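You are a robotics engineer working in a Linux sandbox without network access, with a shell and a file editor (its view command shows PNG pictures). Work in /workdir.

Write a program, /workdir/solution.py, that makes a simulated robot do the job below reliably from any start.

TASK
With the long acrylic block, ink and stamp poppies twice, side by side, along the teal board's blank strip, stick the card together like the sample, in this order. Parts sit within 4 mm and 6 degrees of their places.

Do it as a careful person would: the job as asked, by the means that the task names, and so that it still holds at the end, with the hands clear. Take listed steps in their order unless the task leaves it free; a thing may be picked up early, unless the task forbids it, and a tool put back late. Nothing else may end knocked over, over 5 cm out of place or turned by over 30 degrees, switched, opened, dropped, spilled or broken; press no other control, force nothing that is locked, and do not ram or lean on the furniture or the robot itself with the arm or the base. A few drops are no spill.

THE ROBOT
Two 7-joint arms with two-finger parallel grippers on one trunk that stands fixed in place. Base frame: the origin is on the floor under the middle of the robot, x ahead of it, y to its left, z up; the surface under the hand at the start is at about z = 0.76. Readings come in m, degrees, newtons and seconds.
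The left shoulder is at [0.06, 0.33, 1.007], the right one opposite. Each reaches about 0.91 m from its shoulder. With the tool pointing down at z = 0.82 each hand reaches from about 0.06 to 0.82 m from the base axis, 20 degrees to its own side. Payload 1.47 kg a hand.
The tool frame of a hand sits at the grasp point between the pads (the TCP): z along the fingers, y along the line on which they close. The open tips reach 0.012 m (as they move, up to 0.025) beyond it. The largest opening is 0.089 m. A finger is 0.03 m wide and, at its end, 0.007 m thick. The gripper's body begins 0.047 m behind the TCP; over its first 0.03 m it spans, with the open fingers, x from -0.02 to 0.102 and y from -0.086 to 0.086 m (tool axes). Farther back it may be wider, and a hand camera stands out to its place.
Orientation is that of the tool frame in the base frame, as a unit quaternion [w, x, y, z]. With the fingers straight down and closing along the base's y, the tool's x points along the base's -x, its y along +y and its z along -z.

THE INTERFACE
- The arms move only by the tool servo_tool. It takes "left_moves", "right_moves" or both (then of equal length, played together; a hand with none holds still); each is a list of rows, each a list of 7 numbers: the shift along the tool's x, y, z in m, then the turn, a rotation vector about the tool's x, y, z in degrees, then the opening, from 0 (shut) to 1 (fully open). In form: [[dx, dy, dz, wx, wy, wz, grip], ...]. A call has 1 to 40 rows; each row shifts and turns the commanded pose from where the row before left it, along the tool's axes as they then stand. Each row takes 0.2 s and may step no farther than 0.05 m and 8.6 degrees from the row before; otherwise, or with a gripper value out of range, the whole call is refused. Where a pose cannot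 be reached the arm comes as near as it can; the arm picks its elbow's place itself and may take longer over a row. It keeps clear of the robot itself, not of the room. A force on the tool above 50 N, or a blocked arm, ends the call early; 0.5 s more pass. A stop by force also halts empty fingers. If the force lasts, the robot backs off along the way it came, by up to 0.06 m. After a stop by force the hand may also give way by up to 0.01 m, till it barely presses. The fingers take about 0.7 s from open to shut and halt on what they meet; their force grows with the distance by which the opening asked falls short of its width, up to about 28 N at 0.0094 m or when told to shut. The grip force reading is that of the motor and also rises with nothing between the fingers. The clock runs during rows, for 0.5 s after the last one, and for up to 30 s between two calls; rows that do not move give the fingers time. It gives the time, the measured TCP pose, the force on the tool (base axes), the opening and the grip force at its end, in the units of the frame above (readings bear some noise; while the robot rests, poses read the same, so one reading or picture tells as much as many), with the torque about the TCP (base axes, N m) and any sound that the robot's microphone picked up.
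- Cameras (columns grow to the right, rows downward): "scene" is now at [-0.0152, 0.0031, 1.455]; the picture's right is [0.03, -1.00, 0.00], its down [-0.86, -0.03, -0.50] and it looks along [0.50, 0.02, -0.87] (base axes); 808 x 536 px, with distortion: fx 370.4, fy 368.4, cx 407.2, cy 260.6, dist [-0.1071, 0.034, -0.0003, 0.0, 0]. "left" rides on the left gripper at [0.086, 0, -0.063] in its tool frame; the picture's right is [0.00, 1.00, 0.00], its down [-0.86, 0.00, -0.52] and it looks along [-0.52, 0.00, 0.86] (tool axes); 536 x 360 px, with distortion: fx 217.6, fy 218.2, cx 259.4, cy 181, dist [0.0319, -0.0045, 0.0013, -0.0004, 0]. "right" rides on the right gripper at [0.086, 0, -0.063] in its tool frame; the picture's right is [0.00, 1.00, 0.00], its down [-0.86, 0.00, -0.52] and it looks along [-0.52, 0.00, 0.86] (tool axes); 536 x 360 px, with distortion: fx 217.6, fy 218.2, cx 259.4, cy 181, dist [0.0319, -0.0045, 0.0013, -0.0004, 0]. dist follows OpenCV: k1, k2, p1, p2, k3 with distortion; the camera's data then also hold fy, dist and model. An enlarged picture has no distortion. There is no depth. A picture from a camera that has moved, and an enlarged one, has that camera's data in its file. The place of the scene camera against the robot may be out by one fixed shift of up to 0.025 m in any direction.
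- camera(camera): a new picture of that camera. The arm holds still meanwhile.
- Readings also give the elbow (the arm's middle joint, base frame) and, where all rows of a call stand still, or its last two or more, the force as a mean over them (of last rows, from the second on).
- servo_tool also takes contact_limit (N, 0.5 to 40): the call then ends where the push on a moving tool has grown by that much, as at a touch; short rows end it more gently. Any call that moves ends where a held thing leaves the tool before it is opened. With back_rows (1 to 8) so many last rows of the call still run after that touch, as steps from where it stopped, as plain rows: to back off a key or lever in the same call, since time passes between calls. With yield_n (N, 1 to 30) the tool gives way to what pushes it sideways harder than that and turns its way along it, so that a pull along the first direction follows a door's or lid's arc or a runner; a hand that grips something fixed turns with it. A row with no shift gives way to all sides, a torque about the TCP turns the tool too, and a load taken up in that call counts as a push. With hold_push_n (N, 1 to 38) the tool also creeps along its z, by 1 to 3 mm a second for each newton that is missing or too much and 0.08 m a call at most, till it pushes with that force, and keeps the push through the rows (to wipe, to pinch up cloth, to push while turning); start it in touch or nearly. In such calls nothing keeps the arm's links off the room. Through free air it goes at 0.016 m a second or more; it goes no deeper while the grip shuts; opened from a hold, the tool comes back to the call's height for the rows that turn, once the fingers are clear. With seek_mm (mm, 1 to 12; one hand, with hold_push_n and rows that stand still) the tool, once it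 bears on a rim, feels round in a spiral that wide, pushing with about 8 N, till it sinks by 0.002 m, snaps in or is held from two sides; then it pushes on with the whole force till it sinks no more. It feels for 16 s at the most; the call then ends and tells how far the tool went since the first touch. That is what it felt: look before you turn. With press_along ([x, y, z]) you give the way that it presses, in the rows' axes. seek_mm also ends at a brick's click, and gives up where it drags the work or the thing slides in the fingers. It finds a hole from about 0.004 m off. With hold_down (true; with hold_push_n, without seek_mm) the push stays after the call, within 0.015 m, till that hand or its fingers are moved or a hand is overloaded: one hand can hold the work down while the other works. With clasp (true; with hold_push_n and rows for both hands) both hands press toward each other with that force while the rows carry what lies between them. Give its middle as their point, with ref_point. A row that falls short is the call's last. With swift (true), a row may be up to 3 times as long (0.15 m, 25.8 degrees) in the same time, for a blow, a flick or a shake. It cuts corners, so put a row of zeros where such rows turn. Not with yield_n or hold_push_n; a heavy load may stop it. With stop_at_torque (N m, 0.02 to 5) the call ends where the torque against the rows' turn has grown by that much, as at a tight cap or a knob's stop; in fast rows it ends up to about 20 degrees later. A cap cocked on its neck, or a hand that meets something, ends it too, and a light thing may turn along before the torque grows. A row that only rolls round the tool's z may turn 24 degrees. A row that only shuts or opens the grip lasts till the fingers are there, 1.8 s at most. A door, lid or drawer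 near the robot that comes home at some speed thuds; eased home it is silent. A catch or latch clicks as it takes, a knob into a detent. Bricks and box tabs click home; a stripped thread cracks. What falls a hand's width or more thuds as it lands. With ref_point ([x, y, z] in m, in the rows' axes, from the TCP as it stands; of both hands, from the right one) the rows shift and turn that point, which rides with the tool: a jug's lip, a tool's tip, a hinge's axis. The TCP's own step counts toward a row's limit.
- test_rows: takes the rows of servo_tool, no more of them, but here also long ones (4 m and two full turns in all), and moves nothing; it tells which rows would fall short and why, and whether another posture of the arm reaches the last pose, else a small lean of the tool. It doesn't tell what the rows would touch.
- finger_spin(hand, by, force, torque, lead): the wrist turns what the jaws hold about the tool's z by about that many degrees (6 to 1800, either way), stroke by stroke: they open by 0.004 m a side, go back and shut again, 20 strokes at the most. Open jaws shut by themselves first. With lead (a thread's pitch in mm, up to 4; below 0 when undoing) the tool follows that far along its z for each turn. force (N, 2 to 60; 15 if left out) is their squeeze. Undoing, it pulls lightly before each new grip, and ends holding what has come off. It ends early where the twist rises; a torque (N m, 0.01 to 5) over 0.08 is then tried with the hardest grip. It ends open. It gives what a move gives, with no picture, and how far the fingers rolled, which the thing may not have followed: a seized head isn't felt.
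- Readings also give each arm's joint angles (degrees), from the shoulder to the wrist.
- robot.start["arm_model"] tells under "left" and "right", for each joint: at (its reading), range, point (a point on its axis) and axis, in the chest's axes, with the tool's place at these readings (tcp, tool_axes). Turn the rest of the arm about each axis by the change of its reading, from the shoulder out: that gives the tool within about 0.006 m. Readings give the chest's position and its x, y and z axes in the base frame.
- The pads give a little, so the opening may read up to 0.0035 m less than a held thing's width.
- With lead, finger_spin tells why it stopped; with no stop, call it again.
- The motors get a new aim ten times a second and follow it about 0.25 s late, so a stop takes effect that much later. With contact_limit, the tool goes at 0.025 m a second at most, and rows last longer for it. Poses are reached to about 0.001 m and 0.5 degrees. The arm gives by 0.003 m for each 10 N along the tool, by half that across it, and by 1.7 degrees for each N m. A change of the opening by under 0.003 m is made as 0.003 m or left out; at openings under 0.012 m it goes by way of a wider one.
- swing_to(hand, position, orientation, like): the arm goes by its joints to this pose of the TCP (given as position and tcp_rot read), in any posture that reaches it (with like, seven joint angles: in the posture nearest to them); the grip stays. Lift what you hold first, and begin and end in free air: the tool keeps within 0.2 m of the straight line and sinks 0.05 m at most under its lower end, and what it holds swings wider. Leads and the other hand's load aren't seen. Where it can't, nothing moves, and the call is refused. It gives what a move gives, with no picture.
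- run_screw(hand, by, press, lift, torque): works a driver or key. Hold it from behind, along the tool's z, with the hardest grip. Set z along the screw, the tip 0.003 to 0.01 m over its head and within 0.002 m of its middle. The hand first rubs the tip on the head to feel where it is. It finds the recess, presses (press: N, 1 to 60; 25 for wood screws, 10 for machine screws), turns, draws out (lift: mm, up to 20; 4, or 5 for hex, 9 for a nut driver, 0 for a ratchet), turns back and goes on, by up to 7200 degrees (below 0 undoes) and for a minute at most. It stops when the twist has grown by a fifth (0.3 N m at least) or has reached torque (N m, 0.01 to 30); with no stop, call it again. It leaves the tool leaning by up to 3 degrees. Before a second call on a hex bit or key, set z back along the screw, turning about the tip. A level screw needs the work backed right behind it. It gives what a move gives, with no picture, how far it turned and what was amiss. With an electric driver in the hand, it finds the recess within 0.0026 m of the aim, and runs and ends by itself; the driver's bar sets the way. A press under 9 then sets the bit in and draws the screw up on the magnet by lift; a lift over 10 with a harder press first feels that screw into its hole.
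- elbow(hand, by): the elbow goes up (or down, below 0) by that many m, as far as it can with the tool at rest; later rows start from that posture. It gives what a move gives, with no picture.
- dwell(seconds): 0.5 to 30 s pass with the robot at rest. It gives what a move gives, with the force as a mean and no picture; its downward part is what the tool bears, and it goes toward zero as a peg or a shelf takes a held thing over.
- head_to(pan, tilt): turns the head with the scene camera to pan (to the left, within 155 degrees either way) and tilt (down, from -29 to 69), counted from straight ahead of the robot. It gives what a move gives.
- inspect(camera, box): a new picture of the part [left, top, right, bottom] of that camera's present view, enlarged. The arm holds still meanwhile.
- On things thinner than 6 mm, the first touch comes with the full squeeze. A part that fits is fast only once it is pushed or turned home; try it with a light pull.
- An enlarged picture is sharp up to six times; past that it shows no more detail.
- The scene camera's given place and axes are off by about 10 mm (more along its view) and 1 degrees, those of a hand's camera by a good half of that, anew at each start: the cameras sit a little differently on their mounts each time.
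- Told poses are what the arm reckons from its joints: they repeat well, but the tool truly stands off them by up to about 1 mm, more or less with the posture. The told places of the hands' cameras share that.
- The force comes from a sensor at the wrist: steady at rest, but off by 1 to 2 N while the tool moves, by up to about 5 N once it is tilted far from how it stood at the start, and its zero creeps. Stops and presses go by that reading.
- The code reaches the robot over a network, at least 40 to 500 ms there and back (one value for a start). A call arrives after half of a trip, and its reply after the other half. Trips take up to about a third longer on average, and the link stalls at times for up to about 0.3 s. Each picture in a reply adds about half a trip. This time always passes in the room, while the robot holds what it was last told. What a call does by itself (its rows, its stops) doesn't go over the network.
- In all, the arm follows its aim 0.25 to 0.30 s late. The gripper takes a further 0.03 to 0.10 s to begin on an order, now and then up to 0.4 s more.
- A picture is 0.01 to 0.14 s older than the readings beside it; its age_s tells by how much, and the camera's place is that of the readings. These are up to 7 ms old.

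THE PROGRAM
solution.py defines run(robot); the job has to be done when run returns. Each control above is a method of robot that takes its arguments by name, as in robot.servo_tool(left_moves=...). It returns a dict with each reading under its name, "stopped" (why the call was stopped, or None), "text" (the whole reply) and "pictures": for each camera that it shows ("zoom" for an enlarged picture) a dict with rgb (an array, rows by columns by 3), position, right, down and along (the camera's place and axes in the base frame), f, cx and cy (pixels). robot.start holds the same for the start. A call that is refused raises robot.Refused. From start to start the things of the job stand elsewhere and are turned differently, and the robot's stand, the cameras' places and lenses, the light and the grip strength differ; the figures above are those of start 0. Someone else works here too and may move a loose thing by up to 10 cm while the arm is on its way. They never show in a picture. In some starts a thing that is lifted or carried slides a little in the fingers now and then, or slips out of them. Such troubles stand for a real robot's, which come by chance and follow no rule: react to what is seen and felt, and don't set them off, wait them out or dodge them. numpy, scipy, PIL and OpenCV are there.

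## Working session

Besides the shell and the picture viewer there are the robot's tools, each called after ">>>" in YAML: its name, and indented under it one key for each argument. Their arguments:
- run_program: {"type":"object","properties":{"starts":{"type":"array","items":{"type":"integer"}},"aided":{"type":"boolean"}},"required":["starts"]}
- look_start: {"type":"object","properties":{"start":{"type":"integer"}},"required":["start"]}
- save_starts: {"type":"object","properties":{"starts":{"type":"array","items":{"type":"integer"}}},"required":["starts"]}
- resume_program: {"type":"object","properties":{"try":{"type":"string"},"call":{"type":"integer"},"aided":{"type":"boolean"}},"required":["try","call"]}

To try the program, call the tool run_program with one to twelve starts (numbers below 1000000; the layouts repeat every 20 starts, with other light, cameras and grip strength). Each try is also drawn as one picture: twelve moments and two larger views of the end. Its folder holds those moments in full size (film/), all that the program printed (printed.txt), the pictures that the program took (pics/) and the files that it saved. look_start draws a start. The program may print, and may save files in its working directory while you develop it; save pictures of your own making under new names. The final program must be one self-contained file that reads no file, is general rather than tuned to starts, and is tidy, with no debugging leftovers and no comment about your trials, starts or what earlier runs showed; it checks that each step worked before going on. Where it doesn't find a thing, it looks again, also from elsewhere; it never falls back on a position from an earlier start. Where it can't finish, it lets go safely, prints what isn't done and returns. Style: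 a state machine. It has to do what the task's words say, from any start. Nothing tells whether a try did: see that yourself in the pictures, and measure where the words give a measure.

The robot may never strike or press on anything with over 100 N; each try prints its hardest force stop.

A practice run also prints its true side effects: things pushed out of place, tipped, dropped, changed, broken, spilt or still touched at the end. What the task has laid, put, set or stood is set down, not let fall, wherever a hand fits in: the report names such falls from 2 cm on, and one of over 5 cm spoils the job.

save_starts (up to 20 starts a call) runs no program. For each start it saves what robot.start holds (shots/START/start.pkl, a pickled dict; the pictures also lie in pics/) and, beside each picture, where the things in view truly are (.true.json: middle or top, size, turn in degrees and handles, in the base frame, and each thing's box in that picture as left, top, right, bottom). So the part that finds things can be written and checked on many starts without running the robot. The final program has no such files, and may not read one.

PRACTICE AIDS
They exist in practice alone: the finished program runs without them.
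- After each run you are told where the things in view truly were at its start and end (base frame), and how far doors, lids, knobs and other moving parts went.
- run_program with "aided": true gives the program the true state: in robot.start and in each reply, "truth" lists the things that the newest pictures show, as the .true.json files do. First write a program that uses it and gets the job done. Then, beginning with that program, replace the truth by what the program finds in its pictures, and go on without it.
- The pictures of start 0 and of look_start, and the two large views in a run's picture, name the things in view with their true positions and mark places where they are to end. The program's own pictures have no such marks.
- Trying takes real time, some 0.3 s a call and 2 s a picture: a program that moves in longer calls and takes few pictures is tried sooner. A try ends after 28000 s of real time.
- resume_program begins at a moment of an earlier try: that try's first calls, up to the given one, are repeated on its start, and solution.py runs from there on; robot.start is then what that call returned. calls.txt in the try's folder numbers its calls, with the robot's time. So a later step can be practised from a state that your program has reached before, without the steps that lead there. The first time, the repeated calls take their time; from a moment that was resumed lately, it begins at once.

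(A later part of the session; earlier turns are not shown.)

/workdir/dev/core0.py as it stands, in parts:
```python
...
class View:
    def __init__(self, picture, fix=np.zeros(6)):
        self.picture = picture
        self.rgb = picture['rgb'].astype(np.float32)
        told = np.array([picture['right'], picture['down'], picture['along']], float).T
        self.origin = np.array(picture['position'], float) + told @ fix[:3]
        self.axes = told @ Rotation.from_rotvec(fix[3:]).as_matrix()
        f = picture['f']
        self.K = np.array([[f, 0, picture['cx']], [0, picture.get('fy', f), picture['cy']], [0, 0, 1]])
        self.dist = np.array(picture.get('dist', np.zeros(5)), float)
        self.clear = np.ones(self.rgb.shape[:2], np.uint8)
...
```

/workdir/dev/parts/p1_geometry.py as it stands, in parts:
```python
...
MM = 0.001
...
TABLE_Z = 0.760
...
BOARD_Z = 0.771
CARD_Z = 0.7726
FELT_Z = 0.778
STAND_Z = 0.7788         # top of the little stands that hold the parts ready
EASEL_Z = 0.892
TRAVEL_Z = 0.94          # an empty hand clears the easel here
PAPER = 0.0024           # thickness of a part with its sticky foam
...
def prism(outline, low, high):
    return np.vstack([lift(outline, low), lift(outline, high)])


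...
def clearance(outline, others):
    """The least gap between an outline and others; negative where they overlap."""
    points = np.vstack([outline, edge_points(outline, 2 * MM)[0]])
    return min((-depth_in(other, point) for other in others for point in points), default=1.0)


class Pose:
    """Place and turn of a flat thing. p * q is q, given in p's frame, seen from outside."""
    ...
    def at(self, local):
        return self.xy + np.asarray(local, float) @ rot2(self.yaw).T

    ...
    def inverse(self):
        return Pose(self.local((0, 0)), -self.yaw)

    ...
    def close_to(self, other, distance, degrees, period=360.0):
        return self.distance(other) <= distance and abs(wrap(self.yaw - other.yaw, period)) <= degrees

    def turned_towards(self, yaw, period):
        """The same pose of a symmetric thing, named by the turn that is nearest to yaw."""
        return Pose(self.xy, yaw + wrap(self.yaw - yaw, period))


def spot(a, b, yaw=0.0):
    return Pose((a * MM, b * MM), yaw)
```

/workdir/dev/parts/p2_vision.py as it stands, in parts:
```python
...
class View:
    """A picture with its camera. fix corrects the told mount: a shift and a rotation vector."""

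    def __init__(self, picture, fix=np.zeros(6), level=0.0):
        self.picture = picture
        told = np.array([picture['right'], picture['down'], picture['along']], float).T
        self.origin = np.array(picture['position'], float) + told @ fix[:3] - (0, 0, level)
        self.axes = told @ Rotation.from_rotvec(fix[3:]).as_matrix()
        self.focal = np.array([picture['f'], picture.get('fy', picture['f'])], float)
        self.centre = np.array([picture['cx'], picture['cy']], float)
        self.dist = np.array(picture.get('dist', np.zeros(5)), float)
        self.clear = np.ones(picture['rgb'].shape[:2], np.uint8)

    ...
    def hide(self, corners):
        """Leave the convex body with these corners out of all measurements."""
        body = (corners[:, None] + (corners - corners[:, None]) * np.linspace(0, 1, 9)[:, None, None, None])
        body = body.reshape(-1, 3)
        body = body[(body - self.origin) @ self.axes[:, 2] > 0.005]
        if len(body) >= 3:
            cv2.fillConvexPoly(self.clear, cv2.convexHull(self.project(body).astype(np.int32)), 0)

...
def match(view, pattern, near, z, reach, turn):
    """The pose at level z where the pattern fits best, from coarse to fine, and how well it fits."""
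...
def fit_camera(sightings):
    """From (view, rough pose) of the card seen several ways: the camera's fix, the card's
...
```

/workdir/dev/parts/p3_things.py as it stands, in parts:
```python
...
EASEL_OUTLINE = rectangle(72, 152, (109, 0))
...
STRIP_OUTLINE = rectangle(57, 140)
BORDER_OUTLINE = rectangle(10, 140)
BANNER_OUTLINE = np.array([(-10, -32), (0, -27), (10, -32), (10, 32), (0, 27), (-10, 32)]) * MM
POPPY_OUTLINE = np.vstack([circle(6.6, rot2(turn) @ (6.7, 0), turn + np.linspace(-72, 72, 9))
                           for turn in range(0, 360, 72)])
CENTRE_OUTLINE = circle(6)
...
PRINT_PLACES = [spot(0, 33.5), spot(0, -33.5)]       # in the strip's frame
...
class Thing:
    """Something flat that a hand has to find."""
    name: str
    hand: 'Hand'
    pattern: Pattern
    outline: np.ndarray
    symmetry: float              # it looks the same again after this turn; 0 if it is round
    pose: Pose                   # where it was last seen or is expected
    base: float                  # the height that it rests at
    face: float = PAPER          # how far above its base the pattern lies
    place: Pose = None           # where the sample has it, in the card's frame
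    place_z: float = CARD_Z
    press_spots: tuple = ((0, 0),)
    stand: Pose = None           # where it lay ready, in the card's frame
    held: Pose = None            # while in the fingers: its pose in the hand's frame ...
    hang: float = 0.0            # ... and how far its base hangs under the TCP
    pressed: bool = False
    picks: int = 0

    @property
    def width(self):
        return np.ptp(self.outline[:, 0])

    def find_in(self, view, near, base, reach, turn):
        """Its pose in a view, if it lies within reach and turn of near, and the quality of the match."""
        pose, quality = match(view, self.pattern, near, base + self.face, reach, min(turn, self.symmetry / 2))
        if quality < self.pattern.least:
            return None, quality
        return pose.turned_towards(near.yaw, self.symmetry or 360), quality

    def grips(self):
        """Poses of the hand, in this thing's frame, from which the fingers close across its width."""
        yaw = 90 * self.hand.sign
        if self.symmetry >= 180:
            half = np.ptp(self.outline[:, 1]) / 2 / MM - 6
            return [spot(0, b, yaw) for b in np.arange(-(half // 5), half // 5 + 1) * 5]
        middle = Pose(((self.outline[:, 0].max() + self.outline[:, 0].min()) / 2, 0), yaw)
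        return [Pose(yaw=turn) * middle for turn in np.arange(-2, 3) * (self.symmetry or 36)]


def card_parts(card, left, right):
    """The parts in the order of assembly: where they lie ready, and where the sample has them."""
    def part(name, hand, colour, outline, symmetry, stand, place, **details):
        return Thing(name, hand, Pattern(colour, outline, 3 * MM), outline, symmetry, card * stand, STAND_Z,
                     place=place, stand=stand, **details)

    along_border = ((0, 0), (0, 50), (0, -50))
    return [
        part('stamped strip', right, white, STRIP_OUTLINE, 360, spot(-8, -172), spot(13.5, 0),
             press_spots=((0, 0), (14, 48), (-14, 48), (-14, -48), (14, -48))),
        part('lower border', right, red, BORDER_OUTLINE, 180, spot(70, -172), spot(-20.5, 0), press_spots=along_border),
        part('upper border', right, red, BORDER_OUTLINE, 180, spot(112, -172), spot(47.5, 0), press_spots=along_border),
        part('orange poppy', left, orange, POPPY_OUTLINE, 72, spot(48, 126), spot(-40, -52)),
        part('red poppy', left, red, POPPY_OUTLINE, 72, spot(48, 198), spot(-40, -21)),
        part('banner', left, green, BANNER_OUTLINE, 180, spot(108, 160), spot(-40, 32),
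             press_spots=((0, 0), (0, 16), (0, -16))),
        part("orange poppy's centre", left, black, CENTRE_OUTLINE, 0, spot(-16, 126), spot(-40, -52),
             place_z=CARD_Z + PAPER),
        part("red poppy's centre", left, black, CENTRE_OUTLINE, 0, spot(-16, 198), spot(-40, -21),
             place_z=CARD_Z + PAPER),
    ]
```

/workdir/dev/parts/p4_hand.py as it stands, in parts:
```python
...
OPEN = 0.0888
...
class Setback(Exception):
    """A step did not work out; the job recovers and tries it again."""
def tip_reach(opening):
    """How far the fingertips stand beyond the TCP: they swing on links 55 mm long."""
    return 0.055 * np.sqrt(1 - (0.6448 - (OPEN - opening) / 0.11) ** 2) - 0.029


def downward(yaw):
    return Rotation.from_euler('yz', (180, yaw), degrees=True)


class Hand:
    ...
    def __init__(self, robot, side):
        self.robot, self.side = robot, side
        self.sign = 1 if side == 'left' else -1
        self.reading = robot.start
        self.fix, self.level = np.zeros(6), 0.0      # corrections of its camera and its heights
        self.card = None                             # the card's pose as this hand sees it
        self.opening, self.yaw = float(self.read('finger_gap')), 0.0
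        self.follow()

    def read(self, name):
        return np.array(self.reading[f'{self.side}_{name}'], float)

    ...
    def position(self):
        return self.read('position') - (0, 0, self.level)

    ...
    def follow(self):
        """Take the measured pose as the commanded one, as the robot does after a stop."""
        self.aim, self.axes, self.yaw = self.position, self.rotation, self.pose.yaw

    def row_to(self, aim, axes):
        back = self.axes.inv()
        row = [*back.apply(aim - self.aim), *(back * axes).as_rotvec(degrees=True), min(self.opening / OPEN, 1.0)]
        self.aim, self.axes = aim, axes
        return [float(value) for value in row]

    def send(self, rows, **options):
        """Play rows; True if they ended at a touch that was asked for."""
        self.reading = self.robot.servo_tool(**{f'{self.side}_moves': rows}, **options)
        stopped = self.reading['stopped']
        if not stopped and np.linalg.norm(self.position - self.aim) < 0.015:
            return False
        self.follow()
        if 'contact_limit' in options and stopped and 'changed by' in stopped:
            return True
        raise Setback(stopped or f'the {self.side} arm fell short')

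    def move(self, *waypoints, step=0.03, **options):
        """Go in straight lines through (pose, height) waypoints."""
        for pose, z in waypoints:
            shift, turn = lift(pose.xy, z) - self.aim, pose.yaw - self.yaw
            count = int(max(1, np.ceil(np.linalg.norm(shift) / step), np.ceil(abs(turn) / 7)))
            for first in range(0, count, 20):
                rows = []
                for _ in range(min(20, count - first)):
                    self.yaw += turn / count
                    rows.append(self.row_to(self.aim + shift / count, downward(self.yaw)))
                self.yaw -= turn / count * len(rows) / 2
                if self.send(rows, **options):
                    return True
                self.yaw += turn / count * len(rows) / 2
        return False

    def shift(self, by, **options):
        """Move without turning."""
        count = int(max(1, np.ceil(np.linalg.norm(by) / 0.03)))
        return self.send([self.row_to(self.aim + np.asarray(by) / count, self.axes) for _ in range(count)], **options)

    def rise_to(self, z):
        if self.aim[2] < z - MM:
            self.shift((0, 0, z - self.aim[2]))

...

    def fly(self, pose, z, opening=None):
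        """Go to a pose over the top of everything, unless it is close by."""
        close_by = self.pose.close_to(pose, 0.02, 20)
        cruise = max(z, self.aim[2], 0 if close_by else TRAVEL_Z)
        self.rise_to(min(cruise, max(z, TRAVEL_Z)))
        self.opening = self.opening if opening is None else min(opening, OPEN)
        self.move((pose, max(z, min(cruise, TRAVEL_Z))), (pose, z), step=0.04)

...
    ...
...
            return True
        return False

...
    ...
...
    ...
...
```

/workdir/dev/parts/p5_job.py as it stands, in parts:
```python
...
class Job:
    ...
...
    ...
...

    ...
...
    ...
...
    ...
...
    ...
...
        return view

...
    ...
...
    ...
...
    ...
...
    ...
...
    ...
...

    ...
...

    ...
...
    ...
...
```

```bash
    def settle(self, pose, z):
        """Go to a pose and make up for what the joints lag behind."""
        for _ in range(4):
            self.move((pose, z))
            lag, twist = self.position - self.aim, (self.rotation * self.axes.inv()).as_rotvec()
            if np.abs(lag).max() < 0.4 * MM and np.degrees(np.abs(twist).max()) < 0.3:
                return
            self.aim, self.axes = self.aim + 0.7 * lag, Rotation.from_rotvec(0.7 * twist) * self.axes

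    def touch(self, lowest):
        """Sink gently to the height lowest; True if the hand met something on the way."""
        self.tare = self.read('force')
        while self.shift((0, 0, lowest - self.aim[2]), contact_limit=2.0):
            return True
        return False

    def press(self, force, seconds):
        """From a touch, push down without dragging what lies beneath, then ease off the same way."""
        start = self.aim
        for _ in range(10):
            felt = self.read('force') - self.tare
            if felt[2] > 0.92 * force:
                break
            self.shift(MM * np.r_[0.12 * felt[:2], -0.3 * min(force - felt[2], 5)])
        else:
            raise Setback('nothing bore the push')
        self.reading = self.robot.dwell(seconds=seconds)
        self.send([self.row_to(self.aim + (start - self.aim) / left, self.axes) for left in (3, 2, 1)])

    def park(self):
        """Lift the hand and swing it aside, into a posture that suits the whole job."""
        self.rise_to(1.08)
        position, yaw = np.array([0.35, 0.5 * self.sign, 1.08]), 90.0 * self.sign
        self.reading = self.robot.swing_to(hand=self.side, position=position.tolist(), like=GOOD_POSTURE,
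                                           orientation=np.roll(downward(yaw).as_quat(), 1).tolist())
        self.yaw = yaw
        self.follow()

    def look(self):
        """A view from this hand's camera, without its fingers."""
        view = View(self.robot.camera(camera=self.side)['pictures'][self.side], self.fix, self.level)
        gap = self.read('finger_gap')
        tip = tip_reach(gap)
        finger = np.array([(x, y, z) for half, thick, z in ((0.014, 0.009, tip), (0.018, 0.016, tip - 0.03),
                                                            (0.02, 0.03, -0.06))
                           for x in (-half, half) for y in (gap / 2, gap / 2 + thick)])
        for side in (1, -1):
            view.hide(self.position + self.rotation.apply(finger * (1, side, 1)))
        return view


E
cat > p5_job.py <<'E'
# ---------------------------------------------------------------- the job

INK_FORCE, STAMP_FORCE, STICK_FORCE = 14.0, 20.0, 10.0
BLOCK_CARRY_Z = 0.80     # heights of a carried thing's base: low, in case it slips out
PART_CARRY_Z = 0.7875
LANE = 18 * MM           # parts travel along this line of the card, clear of easel and stands
GAP = 1.3 * MM           # left between neighbours, so that none comes to lie on another's edge
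SUPPORTS = (TABLE_Z, BOARD_Z, CARD_Z, CARD_Z + PAPER, STAND_Z, STAND_Z + PAPER)
MOST_PICKS, MOST_SETBACKS, MOST_STAMPINGS = 8, 8, 4


class State(Enum):
    SURVEY = auto()          # arms aside; find board, ink pad and block
    CALIBRATE = auto()       # each hand measures its camera and its height on the card
    FIND = auto()            # look at the thing in turn and decide what it needs
    PICK = auto()
    INK = auto()
    STAMP = auto()
    CHECK_PRINT = auto()
    PUT_BACK = auto()        # the block
    LAY = auto()             # a part
    PRESS = auto()
    NEXT = auto()
    RECOVER = auto()
    FINISH = auto()
    DONE = auto()


class Job:
    """Each state is the method of its name and returns the next state; a Setback leads to RECOVER."""

    def __init__(self, robot):
        self.robot = robot
        self.left, self.right = Hand(robot, 'left'), Hand(robot, 'right')
        self.card_pattern = Pattern(pale, CARD_OUTLINE, 8 * MM, 0.5 * MM, least=0.45)
        self.block = self.pad = self.strip = self.block_home = None
        self.parts, self.to_do = [], []
        self.calibrated = self.is_inked = False
        self.prints = self.stampings = self.setbacks = 0
        self.flaws = []

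    def run(self):
        state = State.SURVEY
        while state is not State.DONE:
            try:
                state = getattr(self, state.name.lower())()
            except (Setback, self.robot.Refused) as trouble:
                print(f'{state.name.lower()}: {trouble}')
                self.setbacks += 1
                if state is State.FINISH:
                    break
                state = State.RECOVER if self.setbacks <= MOST_SETBACKS else State.FINISH
        self.report()

    @property
    def thing(self):
        return self.to_do[0]

    # ------------------------------------------------------------ states

    def survey(self):
        for hand in (self.left, self.right):
            hand.park()
        card = self.find_board()
        self.left.card = self.right.card = card
        self.parts = card_parts(card, self.left, self.right)
        self.strip = self.parts[0]
        beside_board = card * spot(150, -370)
        self.block = Thing('acrylic block', self.right, label_pattern(), BLOCK_OUTLINE, 360, beside_board,
                           TABLE_Z, LABEL_Z - TABLE_Z)
        self.pad = Thing('ink pad', self.right, Pattern(navy, FELT_OUTLINE, 5 * MM), FELT_OUTLINE, 180,
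                         beside_board, TABLE_Z, 0.0125)
        self.to_do = [self.block] + self.parts
        for thing in (self.block, self.pad):
            self.search_with_head(thing)
        return State.CALIBRATE

    def calibrate(self):
        rough = self.right.card
        for hand in (self.left, self.right):
            hand.card = rough
            self.calibrate_hand(hand)
            rough = hand.card
            if hand is self.left:
                hand.park()
        for part in self.parts:
            part.pose = part.hand.card * part.stand
        self.calibrated = True
        return State.FIND

    def find(self):
        thing = self.thing
        view = self.locate(thing)
        if thing is self.block:
            self.block_home = self.block_home or thing.pose
            at_home = thing.pose.close_to(self.block_home, 0.035, 15) and thing.base == TABLE_Z
            return State.NEXT if self.prints == len(PRINT_PLACES) and at_home else State.PICK
        if thing is self.strip and thing.pattern.colour is white:
            thing.pattern = photo_pattern(view, thing.outline, thing.pose, thing.base + thing.face)
        if thing.pressed:
            if not self.in_place(thing, 4 * MM, 6):
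                self.flaws.append(f'the {thing.name} is stuck off its place')
            return State.NEXT
        if self.in_place(thing, 2.5 * MM, 3.5):
            return State.PRESS
        hemmed_in = self.best_grip(thing)[1] < 0
        if (hemmed_in or thing.picks >= 4) and self.in_place(thing, 3.6 * MM, 5.5):
            return State.PRESS
        return State.PICK

    def pick(self):
        thing, hand = self.thing, self.thing.hand
        if thing.picks >= MOST_PICKS:
            return State.FINISH
        thing.picks += 1
        is_block = thing is self.block
        pose = self.best_grip(thing)[0]
        z = thing.base + (7 * MM if is_block else -0.7 * MM) + tip_reach(thing.width)
        hand.fly(pose, z + 0.02, self.opening_for(thing))
        hand.settle(pose, z + (20 if is_block else 6) * MM)
        early = tip_reach(thing.width) - tip_reach(hand.opening)
        if hand.touch(z - (0 if is_block or thing.base == STAND_Z else early + MM)):
            if hand.position[2] + early > z + 2.2 * MM:
                raise Setback(f'the fingers landed on something at the {thing.name}')
            hand.shift((0, 0, early + 0.2 * MM))
        hand.set_opening(0 if is_block else thing.width - 4 * MM)
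        if not hand.holding:
            raise Setback(f'the fingers missed the {thing.name}')
        thing.held, thing.hang = hand.pose.inverse() * thing.pose, hand.position[2] - thing.base
        hand.rise_to(self.carry_height(thing))
        self.watch(thing)
        return self.use_for(thing)

    def ink(self):
        self.locate(self.pad)
        felt = self.pad.pose.turned_towards(self.right.card.yaw, 180)
        for a in (2.5, -2.5):    # the felt is hardly larger than the stamp
            self.dab(felt * spot(a, 0), FELT_Z, INK_FORCE, 0.5)
        self.is_inked = True
        return State.STAMP

    def stamp(self):
        self.locate(self.strip)
        self.dab(self.strip.pose * PRINT_PLACES[self.prints], self.strip.base + PAPER, STAMP_FORCE, 1.5)
        self.is_inked = False
        self.stampings += 1
        return State.CHECK_PRINT

    def check_print(self):
        self.go_beside(self.pad.pose)
        view = self.head_view(self.strip.pose, 0.12)
        strip, _ = self.strip.find_in(view, self.strip.pose, self.strip.base, 0.05, 10)
        if strip is None:
            raise Setback('the strip is out of sight')
        pattern, place = print_pattern(), strip * PRINT_PLACES[self.prints]
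        found, quality = match(view, pattern, place, self.strip.base + PAPER, 12 * MM, 8)
        if quality >= pattern.least:
            if not found.close_to(place, 4 * MM, 6):
                self.flaws.append(f'print {self.prints + 1} is off its place')
            self.prints += 1
        elif self.stampings >= MOST_STAMPINGS:
            return State.FINISH
        return self.use_for(self.block)

    def put_back(self):
        hand, block = self.right, self.block
        for a, b in ((0, 0), (30, 0), (-30, 0), (0, 30), (0, -30)):
            self.bring(block, self.block_home * spot(a, b), TABLE_Z + 0.02)
            if hand.touch(TABLE_Z + block.hang - 5 * MM) and hand.position[2] - block.hang < TABLE_Z + 4 * MM:
                self.release(block, TABLE_Z)
                return State.FIND
        raise Setback('there is no room for the block')

    def lay(self):
        part, hand = self.thing, self.thing.hand
        aim = self.aim_for(part)
        self.bring(part, aim, part.place_z + 7 * MM)
        if not hand.touch(part.place_z + part.hang - 3 * MM):
            raise Setback(f'the {part.name} met nothing at its place')
        self.release(part, part.place_z)
        return State.FIND

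    def press(self):
        part, hand = self.thing, self.thing.hand
        z = part.base + (5 * MM if part.symmetry == 0 else PAPER) + tip_reach(0)
        hand.set_opening(0)
        for a, b in part.press_spots:
            pose = Pose(part.pose.at((a * MM, b * MM)), hand.card.yaw + 90 * hand.sign)
            hand.settle(pose, z + 6 * MM)
            if not hand.touch(z - 3 * MM):
                raise Setback(f'the {part.name} was not felt')
            hand.press(STICK_FORCE, 1.5)
            hand.rise_to(z + 6 * MM)
        part.pressed = True
        return State.FIND

    def next(self):
        hand = self.to_do.pop(0).hand
        self.setbacks = 0
        if not self.to_do:
            return State.FINISH
        if self.thing.hand is not hand:
            hand.park()
        return State.FIND

    def recover(self):
        if not self.calibrated:
            return State.SURVEY
        thing, hand = self.thing, self.thing.hand
        if thing.held is not None:
            if hand.holding:
                hand.rise_to(self.carry_height(thing))
                return self.use_for(thing)
            thing.pose, thing.held = hand.pose * thing.held, None
        elif hand.opening > 0 or hand.holding:
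            hand.set_opening(self.opening_for(thing))
        hand.rise_to(self.look_height(thing))
        self.search(thing)
        return State.FIND

    def finish(self):
        if self.to_do and self.thing.held is not None and self.thing.hand.holding:
            thing = self.thing
            if thing is self.block:
                thing.hand.move((self.hand_pose(thing, self.block_home), self.carry_height(thing)))
            thing.hand.touch(TABLE_Z + thing.hang - 3 * MM)
            self.release(thing, thing.hand.position[2] - thing.hang)
        for hand in (self.left, self.right):
            hand.rise_to(1.0)
        return State.DONE

    def report(self):
        undone = [f'print {number} is missing' for number in range(self.prints + 1, len(PRINT_PLACES) + 1)]
        if self.block in self.to_do and self.block.picks:
            undone.append('the block may not be back in its place')
        undone += [f'the {part.name} is not stuck on' for part in self.parts if not part.pressed]
        undone += self.flaws
        print('Not done: ' + '; '.join(undone) + '.' if undone else 'The card is stamped and stuck together.')

    # ------------------------------------------------------------ finding things

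    def find_board(self):
        """The card's rough pose, from the teal board in the head's picture."""
        pattern = Pattern(teal, BOARD_OUTLINE, 24 * MM, 3 * MM, least=0.5)
        for pan, tilt in ((None, None), (0, 60), (20, 50), (-20, 50)):
            if pan is not None:
                self.robot.head_to(pan=pan, tilt=tilt)
            view = View(self.robot.camera(camera='scene')['pictures']['scene'])
            card, quality = match(view, pattern, Pose((0.45, 0)), BOARD_Z, 0.35, 30)
            if quality >= pattern.least:
                return card
        raise Setback('the teal board is not in sight')

    def calibrate_hand(self, hand):
        sightings = []
        hand.fix = np.zeros(6)
        for turn, z, reach in ((90, 1.0, 0.08), (170, 0.935, 0.03), (10, 0.935, 0.04), (90, 0.935, 0.03),
                               (90, 0.85, 0.03)):
            hand.fly(hand.card * spot(-10, 0, turn * hand.sign), z, OPEN)
            view = View(hand.look().picture)
            card, quality = match(view, self.card_pattern, hand.card, CARD_Z, reach, 10)
            if quality >= self.card_pattern.least:
                sightings.append((view, card))
                if z == 1.0:
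                    hand.card = card
        if len(sightings) < 4:
            raise Setback('the card is not in sight')
        hand.fix, hand.card, agreement = fit_camera(sightings)
        if agreement < 0.6:
            raise Setback('the views of the card do not agree')
        hand.set_opening(0)
        hand.settle(hand.card * spot(0, 0, 90 * hand.sign), CARD_Z + tip_reach(0) + 0.01)
        if not hand.touch(CARD_Z + tip_reach(0) - 0.01):
            raise Setback('the card was not felt')
        error = hand.position[2] - tip_reach(0) - CARD_Z
        hand.level += error
        hand.aim = hand.aim - (0, 0, error)
        hand.fix[:3] += np.array([hand_axis[2] for hand_axis in
                                  (view.picture['right'], view.picture['down'], view.picture['along'])]) * error

    def head_view(self, pose, half):
        """An enlarged picture from the head of the square around a pose."""
        whole = View(self.robot.camera(camera='scene')['pictures']['scene'])
        corners = whole.project(lift(pose.xy + rectangle(2, 2) / MM * half, BOARD_Z))
        size = np.array(whole.clear.shape[::-1])
        low = np.clip(corners.min(axis=0), 0, size - 40)
        box = [int(value) for value in (*low, *np.clip(corners.max(axis=0), low + 40, size))]
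        return View(self.robot.inspect(camera='scene', box=box)['pictures']['zoom'])

    def look_for(self, thing):
        """A view from the thing's hand, without what could be mistaken for the thing or hides it."""
        hand = thing.hand
        view = self.hide_lookalikes(hand.look(), thing)
        if thing is not self.block and self.block.held is not None:
            base = hand.position[2] - self.block.hang
            view.hide(prism((hand.pose * self.block.held).at(1.05 * BLOCK_OUTLINE), base, base + 0.02))
        return view

    def hide_lookalikes(self, view, thing):
        if thing.place is not None:
            for part in self.parts:
                if part is not thing and part.pressed and part.pattern.colour is thing.pattern.colour:
                    outline = self.seen_by(thing.hand, part).at(part.outline)
                    view.hide(prism(outline, part.base, part.base + part.face))
        return view

    def locate(self, thing):
        """Bring a thing's pose up to date from close by; returns the view that shows it."""
        for _ in range(4):
            if self.block.held is not None:
                self.go_beside(thing.pose)
            else:
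                thing.hand.fly(self.best_grip(thing)[0], self.look_height(thing), self.opening_for(thing))
            view = self.look_for(thing)
            pose, _ = thing.find_in(view, thing.pose, thing.base, 0.016, 12)
            if pose is None:
                self.search(thing)
                continue
            as_expected = pose.close_to(thing.pose, 6 * MM, 8)
            thing.pose = pose
            if as_expected:
                return view
            self.measure_base(thing)
        raise Setback(f'the {thing.name} is not seen clearly')

    def search(self, thing):
        """Look for a thing from above, from several sides, and at last with the head."""
        hand, last = thing.hand, thing.pose
        yaw = hand.card.yaw + (hand.yaw if self.block.held is not None else 90 * hand.sign)
        for a, b in ((0, 30), (40, 110), (40, -60)):
            hand.fly(Pose(last.at((0, 0)) + rot2(hand.card.yaw) @ (a * MM, -hand.sign * b * MM), yaw), TRAVEL_Z)
            if self.spot_in(self.look_for(thing), thing, last, 0.13):
                break
        else:
            self.search_with_head(thing)
        self.measure_base(thing)

    def search_with_head(self, thing):
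        if self.calibrated:
            thing.hand.park()
        for x, y in ((0, 0), (0.2, 0), (0, -0.25), (0, 0.25), (0.2, -0.25), (0.2, 0.25)):
            middle = Pose(thing.pose.xy + (x, y), thing.pose.yaw)
            if self.spot_in(self.head_view(middle, 0.2), thing, middle, 0.2):
                return
        raise Setback(f'the {thing.name} is nowhere in sight')

    def spot_in(self, view, thing, middle, reach):
        """Search a wide area of a view, at any turn and on any support; True if the thing is there."""
        view.hide(prism(thing.hand.card.at(EASEL_OUTLINE), BOARD_Z, EASEL_Z))
        supports = (TABLE_Z,) if thing is self.pad else (TABLE_Z, CARD_Z, STAND_Z)
        finds = [(*thing.find_in(view, middle, base, reach, 180), base) for base in supports]
        pose, _, base = max(finds, key=lambda find: find[1])
        if pose is not None:
            thing.pose, thing.base = pose, base
        return pose is not None

    def measure_base(self, thing):
        """Find what a thing lies on: at its true height, views from two sides agree on its place."""
        if thing is self.pad:
            return
        hand, views = thing.hand, []
        for side in (1, -1):
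            if self.block.held is not None:
                self.go_beside(thing.pose, 25 * MM * (side + 1))
            else:
                grip = self.best_grip(thing)[0]
                hand.fly(grip * spot(-20, 0) if side < 0 else grip * spot(20, 0), thing.base + 0.12)
            views.append(self.look_for(thing))
        finds = []
        for base in SUPPORTS:
            (first, quality), (second, other) = (thing.find_in(view, thing.pose, base, 0.03, 12) for view in views)
            if first and second:
                finds.append((first.distance(second) / MM - 5 * (quality + other), base, second))
        if finds:
            _, thing.base, thing.pose = min(finds, key=lambda find: find[0])

    def watch(self, thing):
        """Check that a carried thing is still in the fingers, and see how it sits there now."""
        hand = thing.hand
        if not hand.holding:
            raise Setback(f'the {thing.name} slipped out')
        pose, _ = thing.find_in(self.look_for(thing), hand.pose * thing.held, hand.position[2] - thing.hang, 0.016, 12)
        if pose is not None:
            thing.held = hand.pose.inverse() * pose

    # ------------------------------------------------------------ planning

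    def use_for(self, thing):
        """The state that goes on with a thing in the hand."""
        if thing is not self.block:
            return State.LAY
        if self.prints == len(PRINT_PLACES):
            return State.PUT_BACK
        if self.stampings > self.prints and not self.is_inked and False:
            return State.CHECK_PRINT
        return State.STAMP if self.is_inked else State.INK

    def seen_by(self, hand, part):
        return hand.card * part.hand.card.inverse() * part.pose

    def in_place(self, part, distance, degrees):
        place = part.hand.card * part.place
        return part.pose.close_to(place, distance, degrees if part.symmetry else 180, part.symmetry or 360)

    def opening_for(self, thing):
        return OPEN if thing is self.block else thing.width + 12 * MM

    def look_height(self, thing):
        return max(thing.base, BOARD_Z) + 0.058

    def carry_height(self, thing):
        return thing.hang + max(BLOCK_CARRY_Z if thing is self.block else PART_CARRY_Z, thing.base + 8 * MM)

    def best_grip(self, thing):
        """The hand's pose for taking a thing, and the room that its fingers have there."""
        hand = thing.hand
        others = [part for part in self.parts if part is not thing]
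        in_the_way = [self.seen_by(hand, part).at(part.outline) for part in others
                      if part.base + part.face > thing.base + MM]
        if thing.base < STAND_Z:
            in_the_way += [(hand.card * part.stand).at(0.6 * part.outline) for part in self.parts]
        across = (thing.width / 2 + 8 * MM) / MM
        choices = []
        for grip in thing.grips():
            pose = thing.pose * grip
            if not 35 <= hand.sign * pose.turned_towards(162 * hand.sign, 360).yaw <= 290:
                pose = pose * Pose(yaw=180)
            pose = pose.turned_towards(162 * hand.sign, 360)
            room = min(clearance(pose.at(rectangle(22, 10, (0, side * across))), in_the_way) for side in (1, -1))
            from_easel = clearance(pose.at(CAMERA_OUTLINE), [hand.card.at(EASEL_OUTLINE)])
            merit = (min(room, MM) + 3 * min(from_easel, 6 * MM)
                     - 0.02 * np.linalg.norm(grip.xy) - 0.002 * MM * abs(pose.yaw - 90 * hand.sign))
            choices.append((merit, pose, room))
        return max(choices, key=lambda choice: choice[0])[1:]

    def aim_for(self, part):
        """The part's place, eased away from the neighbours that are stuck already."""
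        hand = part.hand
        neighbours = [self.seen_by(hand, other).at(other.outline) for other in self.parts
                      if other.pressed and other.place_z == part.place_z]
        poses = [hand.card * part.place * spot(a, 0) for a in sorted(np.arange(-2, 2.1, 0.25), key=abs)]
        return max(poses, key=lambda pose: min(clearance(pose.at(part.outline), neighbours), GAP))

    def hand_pose(self, thing, pose):
        """Where the hand has to be for the thing in it to have this pose, with the wrist in range."""
        hand = thing.hand
        if thing.symmetry < 360:
            upright = hand.card.yaw + 90 * hand.sign + thing.held.yaw
            pose = pose.turned_towards(upright, thing.symmetry) if thing.symmetry else Pose(pose.xy, upright)
        return (pose * thing.held.inverse()).turned_towards(162 * hand.sign, 360)

    # ------------------------------------------------------------ handling

    def go_beside(self, pose, farther=0.0):
        """With the block in hand, go where the camera sees past it to this pose."""
        hand = self.right
        over = self.hand_pose(self.block, Pose(pose.xy, hand.card.yaw))
        beside = Pose(over.at((5 * MM, 0)) + rot2(hand.card.yaw) @ (0.07 + farther, 0), over.yaw)
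        hand.move((beside, self.carry_height(self.block)))

    def bring(self, thing, pose, base):
        """Carry a thing low over a pose, check how it sits in the fingers, and lower it to base."""
        hand, z = thing.hand, self.carry_height(thing)
        hand.rise_to(z)
        goal = self.hand_pose(thing, pose)
        here, there = hand.card.inverse() * hand.pose, hand.card.inverse() * goal
        if thing is not self.block and abs(here.xy[1] - there.xy[1]) > 0.03:
            hand.move(*((hand.card * Pose((LANE, end.xy[1]), end.yaw), z) for end in (here, there)))
        hand.move((goal, z))
        self.watch(thing)
        hand.settle(self.hand_pose(thing, pose), base + thing.hang)

    def dab(self, pose, level, force, seconds):
        """Press the stamp straight down on what lies at this pose and level, and lift it again."""
        hand, block = self.right, self.block
        self.bring(block, pose, level + 5 * MM)
        if not hand.touch(level + block.hang - 4 * MM):
            raise Setback('the stamp met nothing')
        hand.press(force, seconds)
        hand.rise_to(self.carry_height(block))

    def release(self, thing, base):
        hand = thing.hand
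        thing.pose, thing.base, thing.held = hand.pose * thing.held, base, None
        hand.set_opening(OPEN if thing is self.block else thing.width + 5 * MM)
        hand.rise_to(self.look_height(thing))


def run(robot):
    Job(robot).run()
E
cat > ../wrap.py <<'E'


# ======== development wrapper
import time as _time, pickle as _pickle
_log = open('log.txt', 'w')
def _L(*a):
    print(*a, file=_log); _log.flush()
Pose.__repr__ = lambda s: f'({s.xy[0]*1000:.1f},{s.xy[1]*1000:.1f},{s.yaw:.1f})'
class _Spy:
    def __init__(s, robot):
        s._r = robot; s.start = robot.start; s.Refused = robot.Refused; s.n = 0; s.pics = 0; s.T = {}; s.clock = 0; s.note(robot.start)
    def note(s, r):
        seen = {}
        for t in r.get('truth', []) or []:
            seen.setdefault(t['name'], []).append((*[round(v * 1000) for v in t['centre']], round(t.get('yaw') or 0), round(t.get('tilt') or 0)))
        for k, vs in seen.items():
            old = s.T.setdefault(k, [])
            for v in vs:
                if not any(np.abs(np.subtract(v, o)).max() < 1 for o in old[-6:]):
                    if 'cling' not in k: _L(f'      true {k}: {v}')
                    old.append(v)
    def __getattr__(s, name):
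        def call(**kw):
            r = getattr(s._r, name)(**kw); s.n += 1
            s.clock = r.get('clock', s.clock)
            if name in ('camera', 'inspect'): s.pics += 1; _L(f'   pic {s.pics} call {s.n} {kw}')
            if r.get('stopped') and 'changed by' not in r['stopped']: _L('   STOP', s.n, r['stopped'])
            for l in r['text'].split('\n'):
                if 'sound' in l or 'heard' in l or 'microphone' in l: _L('   SOUND', l[:150])
            s.note(r); return r
        return call
def _trace(cls, name, before=None, after=None):
    f = getattr(cls, name)
    def g(self, *a, **k):
        if before: before(self, *a, **k)
        try: r = f(self, *a, **k)
        except Setback as e:
            if before: _L('   SETBACK', name, e)
            raise
        if after: after(self, r, *a, **k)
        return r
    setattr(cls, name, g)
for _s in State:
    if _s is not State.DONE:
        _trace(Job, _s.name.lower(), lambda j, _n=_s.name: _L(f'{_n} {j.to_do[0].name if j.to_do else ""} call {j.robot.n} t {j.robot.clock} cpu {_time.process_time():.0f}'))
_r1 = lambda v: np.round(v, 1).tolist()
_trace(Thing, 'find_in', None, lambda t, r, view, near, base, reach, turn: _L(f'   see {t.name} {r[0]} q {r[1]:.2f} near {near} base {base*1000:.1f}' + (f' card {t.hand.card.inverse()*r[0]}' if r[0] else '')))
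_trace(Hand, 'settle', None, lambda h, r, pose, z: _L(f'   settle off {_r1((h.position-lift(pose.xy,z))*1000)} yaw {h.pose.yaw-pose.yaw:.1f} n {h.robot.n} j7 {h.read("joint angles")[6]}'))
_trace(Hand, 'touch', None, lambda h, r, low: _L(f'   touch {r} at {_r1(h.position*1000)} tip {(h.position[2]-tip_reach(h.read("finger_gap")))*1000:.1f} low {low*1000:.1f} F {_r1(h.read("force")-h.tare)}'))
_trace(Hand, 'set_opening', None, lambda h, r, o: _L(f'   open {o*1000:.1f} gap {h.read("finger_gap")*1000:.1f} gf {h.read("grasp_force")} at {_r1(h.position*1000)} F {h.read("force").tolist()}'))
_trace(Job, 'calibrate_hand', None, lambda j, r, h: _L(f'   cal {h.side} {h.card} level {h.level*1000:.1f} fix {_r1(h.fix*1000)}'))
_trace(Job, 'watch', None, lambda j, r, t: _L(f'   held {t.held} hang {t.hang*1000:.1f} gap {t.hand.read("finger_gap")*1000:.1f} gf {t.hand.read("grasp_force")}'))
_trace(Job, 'aim_for', None, lambda j, r, t: _L(f'   aim {t.hand.card.inverse()*r}'))
_press = Hand.press
def _p(h, force, seconds):
    send, p0, out = h.send, h.position, []
    def s2(rows, **k):
        r = send(rows, **k); out.append(f'{_r1((h.position-p0)*1000)}{_r1(h.read("force")-h.tare)}'); return r
    h.send = s2
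    try: _press(h, force, seconds)
    finally: del h.send; _L('   press', ' '.join(out).replace(', ', ','))
Hand.press = _p
_match = match
def match(view, pattern, near, z, reach, turn):
    r = _match(view, pattern, near, z, reach, turn)
    if pattern.colour in (pale, teal) or pattern.least == 0.4: _L(f'   match {pattern.colour.__name__} {r[0]} rel {near.inverse()*r[0]} q {r[1]:.2f}')
    return r
def run(robot):
    job = Job(_Spy(robot))
    try: job.run()
    finally:
        _L('END', job.robot.n, job.robot.pics, job.robot.clock)
        _pickle.dump({h.side: (h.fix, h.level, h.card and (h.card.xy, h.card.yaw)) for h in (job.left, job.right)}, open('cal.pkl', 'wb'))
E
cat > ../build.sh <<'E'
#!/bin/bash
cd /workdir/dev
cat parts/p[1-5]_*.py > sol.py
if [ "$1" = final ]; then cp sol.py ../solution.py; else cat sol.py wrap.py > ../solution.py; fi
python3 -c "import sol" && wc -l sol.py
E
chmod +x ../build.sh; ../build.sh; grep -h "stopped in row" ../../runs/004_start0/calls.txt | head -3; head -c 600 ../../runs/004_start0/calls.txt; python3 -c "import scipy; print(scipy.__version__)"
```

```text
1114 sol.py
1 3.1 s servo_tool
2 4.4 s servo_tool
3 5.4 s servo_tool
4 6.4 s servo_tool
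5 7.4 s servo_tool
6 9.9 s servo_tool
7 10.9 s servo_tool
8 12.1 s servo_tool
9 13.1 s servo_tool
10 14.1 s servo_tool
11 15.1 s servo_tool
12 17.7 s servo_tool
13 18.6 s servo_tool
14 19.8 s servo_tool
15 20.8 s servo_tool
16 21.8 s servo_tool
17 22.8 s servo_tool
18 25.2 s servo_tool
19 26.2 s servo_tool
20 28.4 s servo_tool
21 29.4 s servo_tool
22 30.4 s servo_tool
23 31.4 s servo_tool
24 34.0 s servo_tool
25 35.0 s servo_tool
26 37.0 s servo_tool
27 39.0 s servo_tool
28 40.1 s servo_tool
29 41.1 s servo_tool
30 42.1.16.1
```

```bash
cd /workdir/dev/parts; cat > /tmp/ed.py <<'E'
def edit(path, *pairs):
    s = open(path).read()
    for old, new in pairs:
        if isinstance(old, tuple):
            a = s.index(old[0]); b = s.index(old[1], a + 1); s = s[:a] + new + s[b:]
        else:
            assert s.count(old) == 1, (s.count(old), old)
            s = s.replace(old, new)
    open(path, 'w').write(s)
E
cp /tmp/ed.py ../ed.py; PYTHONPATH=.. python3 - <<'E'
from ed import edit
edit('p2_vision.py',
 ("fix=np.zeros(6), level=0.0):","fix=np.zeros(6)):"),(" + told @ fix[:3] - (0, 0, level)"," + told @ fix[:3]"))
edit('p3_things.py',
 ("    press_spots: tuple = ((0, 0),)\n","    beneath: 'Thing' = None      # the part that it goes on, if not on the card itself\n    press_spots: tuple = ((0, 0),)\n    slack: int = 0               # how far from its middle it may be gripped, in mm along b\n"),
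 ("    place_z: float = CARD_Z\n",""),
 ("    def find_in(","""    @property
    def place_z(self):
        return CARD_Z + (PAPER if self.beneath else 0)

    def find_in("""),
 (("        if self.symmetry >= 180:","def card_parts"),'''        if self.symmetry >= 180:
            return [spot(0, b, yaw) for b in range(-self.slack, self.slack + 1, 5)]
        middle = Pose(((self.outline[:, 0].max() + self.outline[:, 0].min()) / 2, 0), yaw)
        return [Pose(yaw=turn) * middle for turn in range(0, 150, self.symmetry or 45)]


'''),
 ("    symmetry: float              #","    symmetry: int                #"),
 (("    along_border = ","\n\n\n"),'''    border = dict(press_spots=((0, 0), (0, 50), (0, -50)), slack=60)
    poppies = [part('orange poppy', left, orange, POPPY_OUTLINE, 72, spot(48, 126), spot(-40, -52)),
               part('red poppy', left, red, POPPY_OUTLINE, 72, spot(48, 198), spot(-40, -21))]
    return [
        part('strip', right, white, STRIP_OUTLINE, 180, spot(-8, -172), spot(13.5, 0),
             press_spots=((0, 0), (14, 48), (-14, 48), (-14, -48), (14, -48)), slack=40),
        part('lower border', right, red, BORDER_OUTLINE, 180, spot(70, -172), spot(-20.5, 0), **border),
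        part('upper border', right, red, BORDER_OUTLINE, 180, spot(112, -172), spot(47.5, 0), **border),
        *poppies,
        part('banner', left, green, BANNER_OUTLINE, 180, spot(108, 160), spot(-40, 32),
             press_spots=((0, 0), (0, 16), (0, -16)), slack=25),
        *(part(f"{poppy.name}'s centre", left, black, CENTRE_OUTLINE, 0, spot(-64, 0) * poppy.stand, poppy.place,
               beneath=poppy) for poppy in poppies),
    ]'''))
edit('p4_hand.py',
 (("    def send(","    def shift("),'''    def send(self, rows, **options):
        """Play rows; True if they ended at a touch that was asked for."""
        self.reading = self.robot.servo_tool(**{f'{self.side}_moves': rows}, **options)
        stopped = self.reading['stopped']
        if not stopped and np.linalg.norm(self.position - self.aim) < 0.015:
            return False
        self.follow()
        if stopped and 'contact_limit' in options and 'left the tool' not in stopped:
            return True
        raise Setback(stopped or f'the {self.side} arm fell short')

    def move(self, *waypoints, step=0.03):
        """Go in straight lines through (pose, height) waypoints."""
        path = [np.r_[self.aim, self.yaw]]
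        for pose, z in waypoints:
            goal = np.r_[pose.xy, z, pose.yaw]
            change = goal - path[-1]
            count = np.ceil(max(np.linalg.norm(change[:3]) / step, abs(change[3]) / 7, 1))
            path += list(np.linspace(path[-1], goal, int(count) + 1)[1:])
        for first in range(1, len(path), 24):
            stretch = path[first:first + 24]
            self.yaw = stretch[-1][3]
            self.send([self.row_to(point[:3], downward(point[3])) for point in stretch])

'''),
 (("    def fly(","    def settle("),'''    def fly(self, pose, z, opening=None):
        """Go to a pose over the top of everything, unless it is close by."""
        cruise = max(z, self.aim[2], 0 if self.pose.close_to(pose, 0.02, 20) else TRAVEL_Z)
        self.rise_to(cruise)
        self.opening = self.opening if opening is None else min(opening, OPEN)
        self.move((pose, cruise), (pose, z), step=0.04)

'''),
 (("        while self.shift(","    def press("),'''        for _ in range(3):
            if not self.shift((0, 0, lowest - self.aim[2]), contact_limit=2.0):
                return False
            if self.read('force')[2] - self.tare[2] > 0.25:
                break
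        return True

'''),
 ("        self.opening, self.yaw = float","        self.tare = np.zeros(3)\n        self.opening, self.yaw = float"),
 ("        view = View(self.robot.camera(camera=self.side)['pictures'][self.side], self.fix, self.level)\n",
  "        picture = self.robot.camera(camera=self.side)['pictures'][self.side]\n        view = View({**picture, 'position': np.subtract(picture['position'], (0, 0, self.level))}, self.fix)\n"))
edit('p5_job.py',
 ("        self.calibrated = self.is_inked = False\n","        self.calibrated = False\n        self.block_step = State.INK                  # what comes next with the block in hand\n"),
 (("        rough = self.right.card\n","        self.calibrated = True"),'''        rough = self.right.card
        self.calibrate_hand(self.left)
        self.left.park()
        self.right.card = self.left.card
        self.calibrate_hand(self.right)
        for part in self.parts:
            part.pose = part.hand.card * part.stand
        for thing in (self.block, self.pad):
            thing.pose = self.right.card * rough.inverse() * thing.pose
        self.locate(self.pad)
'''),
 ("        hand.rise_to(self.carry_height(thing))\n        self.watch(thing)\n","        if self.block_step is State.STAMP:\n            self.block_step = State.INK\n        hand.rise_to(self.carry_height(thing))\n        self.watch(thing)\n"),
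 (("    def ink(self):","    def check_print"),'''    def ink(self):
        self.locate(self.pad)
        felt = self.pad.pose.turned_towards(self.right.card.yaw, 180)
        for a in (2.5, -2.5):    # the felt is hardly larger than the stamp
            self.set_stamp_on(felt * spot(a, 0), FELT_Z)
            self.right.press(INK_FORCE, 0.5)
        self.block_step = State.STAMP
        return self.block_step

    def stamp(self):
        self.locate(self.strip)
        self.set_stamp_on(self.strip.pose * PRINT_PLACES[self.prints], self.strip.base + PAPER)
        self.block_step = State.CHECK_PRINT
        self.stampings += 1
        self.right.press(STAMP_FORCE, 1.5)
        return self.block_step

'''),
 ("            return State.FINISH\n        return self.use_for(self.block)\n","            return State.FINISH\n        self.block_step = State.INK if self.prints < len(PRINT_PLACES) else State.PUT_BACK\n        return self.block_step\n"),
 ("        elif hand.opening > 0 or hand.holding:","        elif hand.holding:"),
 ("            hand.rise_to(1.0)\n","            hand.park()\n"),
 (("    def calibrate_hand","    def head_view"),'''    def calibrate_hand(self, hand):
        """Feel the card's height, then fit the camera's mount to views of the card from three sides."""
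        hand.fly(hand.card * spot(0, 0, 90 * hand.sign), 1.0, OPEN)
        card, quality = match(hand.look(), self.card_pattern, hand.card, CARD_Z, 0.08, 10)
        if quality < self.card_pattern.least:
            raise Setback('the card is not in sight')
        z = CARD_Z + tip_reach(0)
        hand.fly(card * spot(-10, 0, 90 * hand.sign), z + 0.025, 0)
        if not hand.touch(z - 0.02):
            raise Setback('the card was not felt')
        hand.level += hand.position[2] - z
        hand.follow()
        hand.rise_to(z + 0.02)
        sightings = []
        for turn, z in ((90, 0.85), (90, 0.935), (170, 0.935), (10, 0.935)):
            hand.fly(card * spot(-10, 0, turn * hand.sign), z, OPEN)
            view = View(hand.look().picture)
            pose, quality = match(view, self.card_pattern, card, CARD_Z, 0.05, 10)
            if quality >= self.card_pattern.least:
                sightings.append((view, pose))
        fix, card, agreement = fit_camera(sightings) if len(sightings) >= 3 else (None, None, 0)
        if agreement < 0.6:
            raise Setback('the views of the card do not agree')
        hand.fix, hand.card = fix, card

'''),
 ("part is not thing and part.pressed and part.pattern.colour","part is not thing and part.pattern.colour"),
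 ("thing.pose, thing.base, 0.016, 12)\n            if pose is None","thing.pose, thing.base, 0.03, 12)\n            if pose is None"),
 (("    def search(self","    def measure_base"),'''    def search(self, thing):
        """Look for a thing from above, from several sides, and at last with the head."""
        hand, last = thing.hand, thing.pose
        yaw = hand.yaw if self.block.held is not None else hand.card.yaw + 90 * hand.sign
        supports = (TABLE_Z,) if thing is self.pad else (TABLE_Z, CARD_Z, STAND_Z)
        for a, back in ((0, 0.03), (0.04, 0.11), (0.04, -0.06)):
            hand.fly(Pose(last.xy + (a, 0), yaw) * Pose((-back, 0)), TRAVEL_Z)
            if self.spot_in(self.look_for(thing), thing, last, 0.13, supports):
                break
        else:
            hand.park()
            self.search_with_head(thing)
        self.measure_base(thing)

    def search_with_head(self, thing):
        for x, y in ((0, 0), (0.2, 0), (0, -0.25), (0, 0.25), (0.2, -0.25), (0.2, 0.25)):
            middle = Pose(thing.pose.xy + (x, y), thing.pose.yaw)
            view = self.hide_lookalikes(self.head_view(middle, 0.2), thing)
            if self.spot_in(view, thing, middle, 0.2, (thing.base,)):
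                return
        raise Setback(f'the {thing.name} is nowhere in sight')

    def spot_in(self, view, thing, middle, reach, supports):
        """Search a wide area of a view, at any turn; True if the thing is there."""
        view.hide(prism(thing.hand.card.at(EASEL_OUTLINE), BOARD_Z, EASEL_Z))
        finds = [(*thing.find_in(view, middle, base, reach, 180), base) for base in supports]
        pose, _, base = max(finds, key=lambda find: find[1])
        if pose is not None:
            thing.pose, thing.base = pose, base
        return pose is not None

'''),
 (("        if thing is not self.block:\n            return State.LAY","    def seen_by"),"        return self.block_step if thing is self.block else State.LAY\n\n"),
 (("        hand = part.hand\n        neighbours","    # ------------------------------------------------------------ handling"),'''        hand = part.hand
        place = hand.card * part.place
        if part.beneath:
            return Pose((place.xy + part.beneath.pose.xy) / 2, place.yaw)
        neighbours = [self.seen_by(hand, other).at(other.outline) for other in self.parts if other.pressed]
        poses = [place * spot(a, 0) for a in sorted(np.arange(-2, 2.1, 0.25), key=abs)]
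        return max(poses, key=lambda pose: min(clearance(pose.at(part.outline), neighbours), GAP))

    def hand_pose(self, thing, pose):
        """Where the hand has to be for the thing in it to have this pose."""
        return (pose * thing.held.inverse()).turned_towards(162 * thing.hand.sign, 360)

'''),
 ("        hand.move((beside, self.carry_height(self.block)))","        hand.rise_to(self.carry_height(self.block))\n        hand.move((beside, self.carry_height(self.block)))"),
 (("    def dab(","    def release"),'''    def set_stamp_on(self, pose, level):
        """Lower the stamp straight down until it touches what lies at this pose and level."""
        self.bring(self.block, pose, level + 5 * MM)
        if not self.right.touch(level + self.block.hang - 4 * MM):
            raise Setback('the stamp met nothing')

'''))
E
../build.sh
```

```text
1113 sol.py
```

>>> run_program:
  starts: [0]
  aided: true

```text
start 0: the program ran to its end; ended at 705 s after 588 calls; force stops 0; side effects: none; picture: runs/011_start0/film.png
truly, at the start (base frame, m): long acrylic block middle [0.509, -0.301, 0.772], turned 161.0 degrees; blank strip middle [0.287, -0.112, 0.78], turned -90.0 degrees; red dotted border middle [0.365, -0.112, 0.78], turned -90.0 degrees; red dotted border middle [0.407, -0.112, 0.78], turned -90.0 degrees; green banner middle [0.403, 0.22, 0.78], turned -90.0 degrees; red paper poppy middle [0.343, 0.258, 0.78], turned -90.0 degrees; orange paper poppy middle [0.343, 0.186, 0.78], turned -90.0 degrees; black poppy centre middle [0.279, 0.258, 0.781], turned -90.0 degrees; black poppy centre middle [0.279, 0.186, 0.781], turned -90.0 degrees; black ink pad middle [0.371, -0.318, 0.769], turned 0.0 degrees; poppy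 field cling stamp middle [0.509, -0.301, 0.762], turned -19.0 degrees; sample card easel middle [0.404, 0.06, 0.831], turned -90.0 degrees; teal layout board middle [0.335, 0.06, 0.769], turned -90.0 degrees; cream card base middle [0.295, 0.06, 0.772], turned -90.0 degrees; dragonfly cling stamp middle [0.646, 0.248, 0.767], turned -79.0 degrees; grid paper middle [0.636, 0.098, 0.763], its own corners [[0.497, 0.314, 0.763], [0.496, -0.118, 0.763], [0.775, -0.119, 0.763], [0.776, 0.313, 0.763]], 100% lying open
truly, at the end (base frame, m): long acrylic block middle [0.504, -0.299, 0.772], turned 160.0 degrees; blank strip middle [0.287, -0.112, 0.78], turned -90.0 degrees; red dotted border middle [0.365, -0.112, 0.78], turned -90.0 degrees; red dotted border middle [0.407, -0.112, 0.78], turned -90.0 degrees; green banner middle [0.403, 0.22, 0.78], turned -90.0 degrees; red paper poppy middle [0.343, 0.258, 0.78], turned -90.0 degrees; orange paper poppy middle [0.343, 0.186, 0.78], turned -90.0 degrees; black poppy centre middle [0.279, 0.258, 0.781], turned -90.0 degrees; black poppy centre middle [0.279, 0.186, 0.781], turned -90.0 degrees; stamp cleaner spray trigger middle [0.498, -0.62, 0.94], turned to -0.0 degrees (shut 0.0, open 20.0); stamp cleaner spray middle [0.525, -0.635, 0.872], turned -30.0 degrees; black ink pad middle [0.369, -0.318, 0.769], turned 2.0 degrees; stamp scrub pad middle [0.545, -0.5, 0.767], turned -93.0 degrees; plate of the stamping platform middle [0.576, 0.62, 0.775], turned to -0.2 degrees (shut 0.0, open 108.0); butterfly cling stamp middle [0.58, 0.62, 0.77], turned 90.0 degrees; poppy field cling stamp middle [0.504, -0.298, 0.762], turned -20.0 degrees
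truly, parts that move: plate of the stamping platform turns from 0 (shut) to 108 (open) degrees: -0.2 at the start, -0.2 to -0.2 on the way, -0.2 at the end; stamp cleaner spray trigger turns from 0 (shut) to 20 (open) degrees: -0 at the start, -0 to -0 on the way, -0 at the end
put_back: there is no room for the block
put_back: there is no room for the block
put_back: there is no room for the block
put_back: there is no room for the block
put_back: there is no room for the block
put_back: there is no room for the block
put_back: there is no room for the block
put_back: there is no room for the block
put_back: there is no room for the block
Not done: the block may not be back in its place; the strip is not stuck on; the lower border is not stuck on; the upper border is not stuck on; the orange poppy is not stuck on; the red poppy is not stuck on; the banner is not stuck on; the orange poppy's centre is not stuck on; the red poppy's centre is not stuck on.
```

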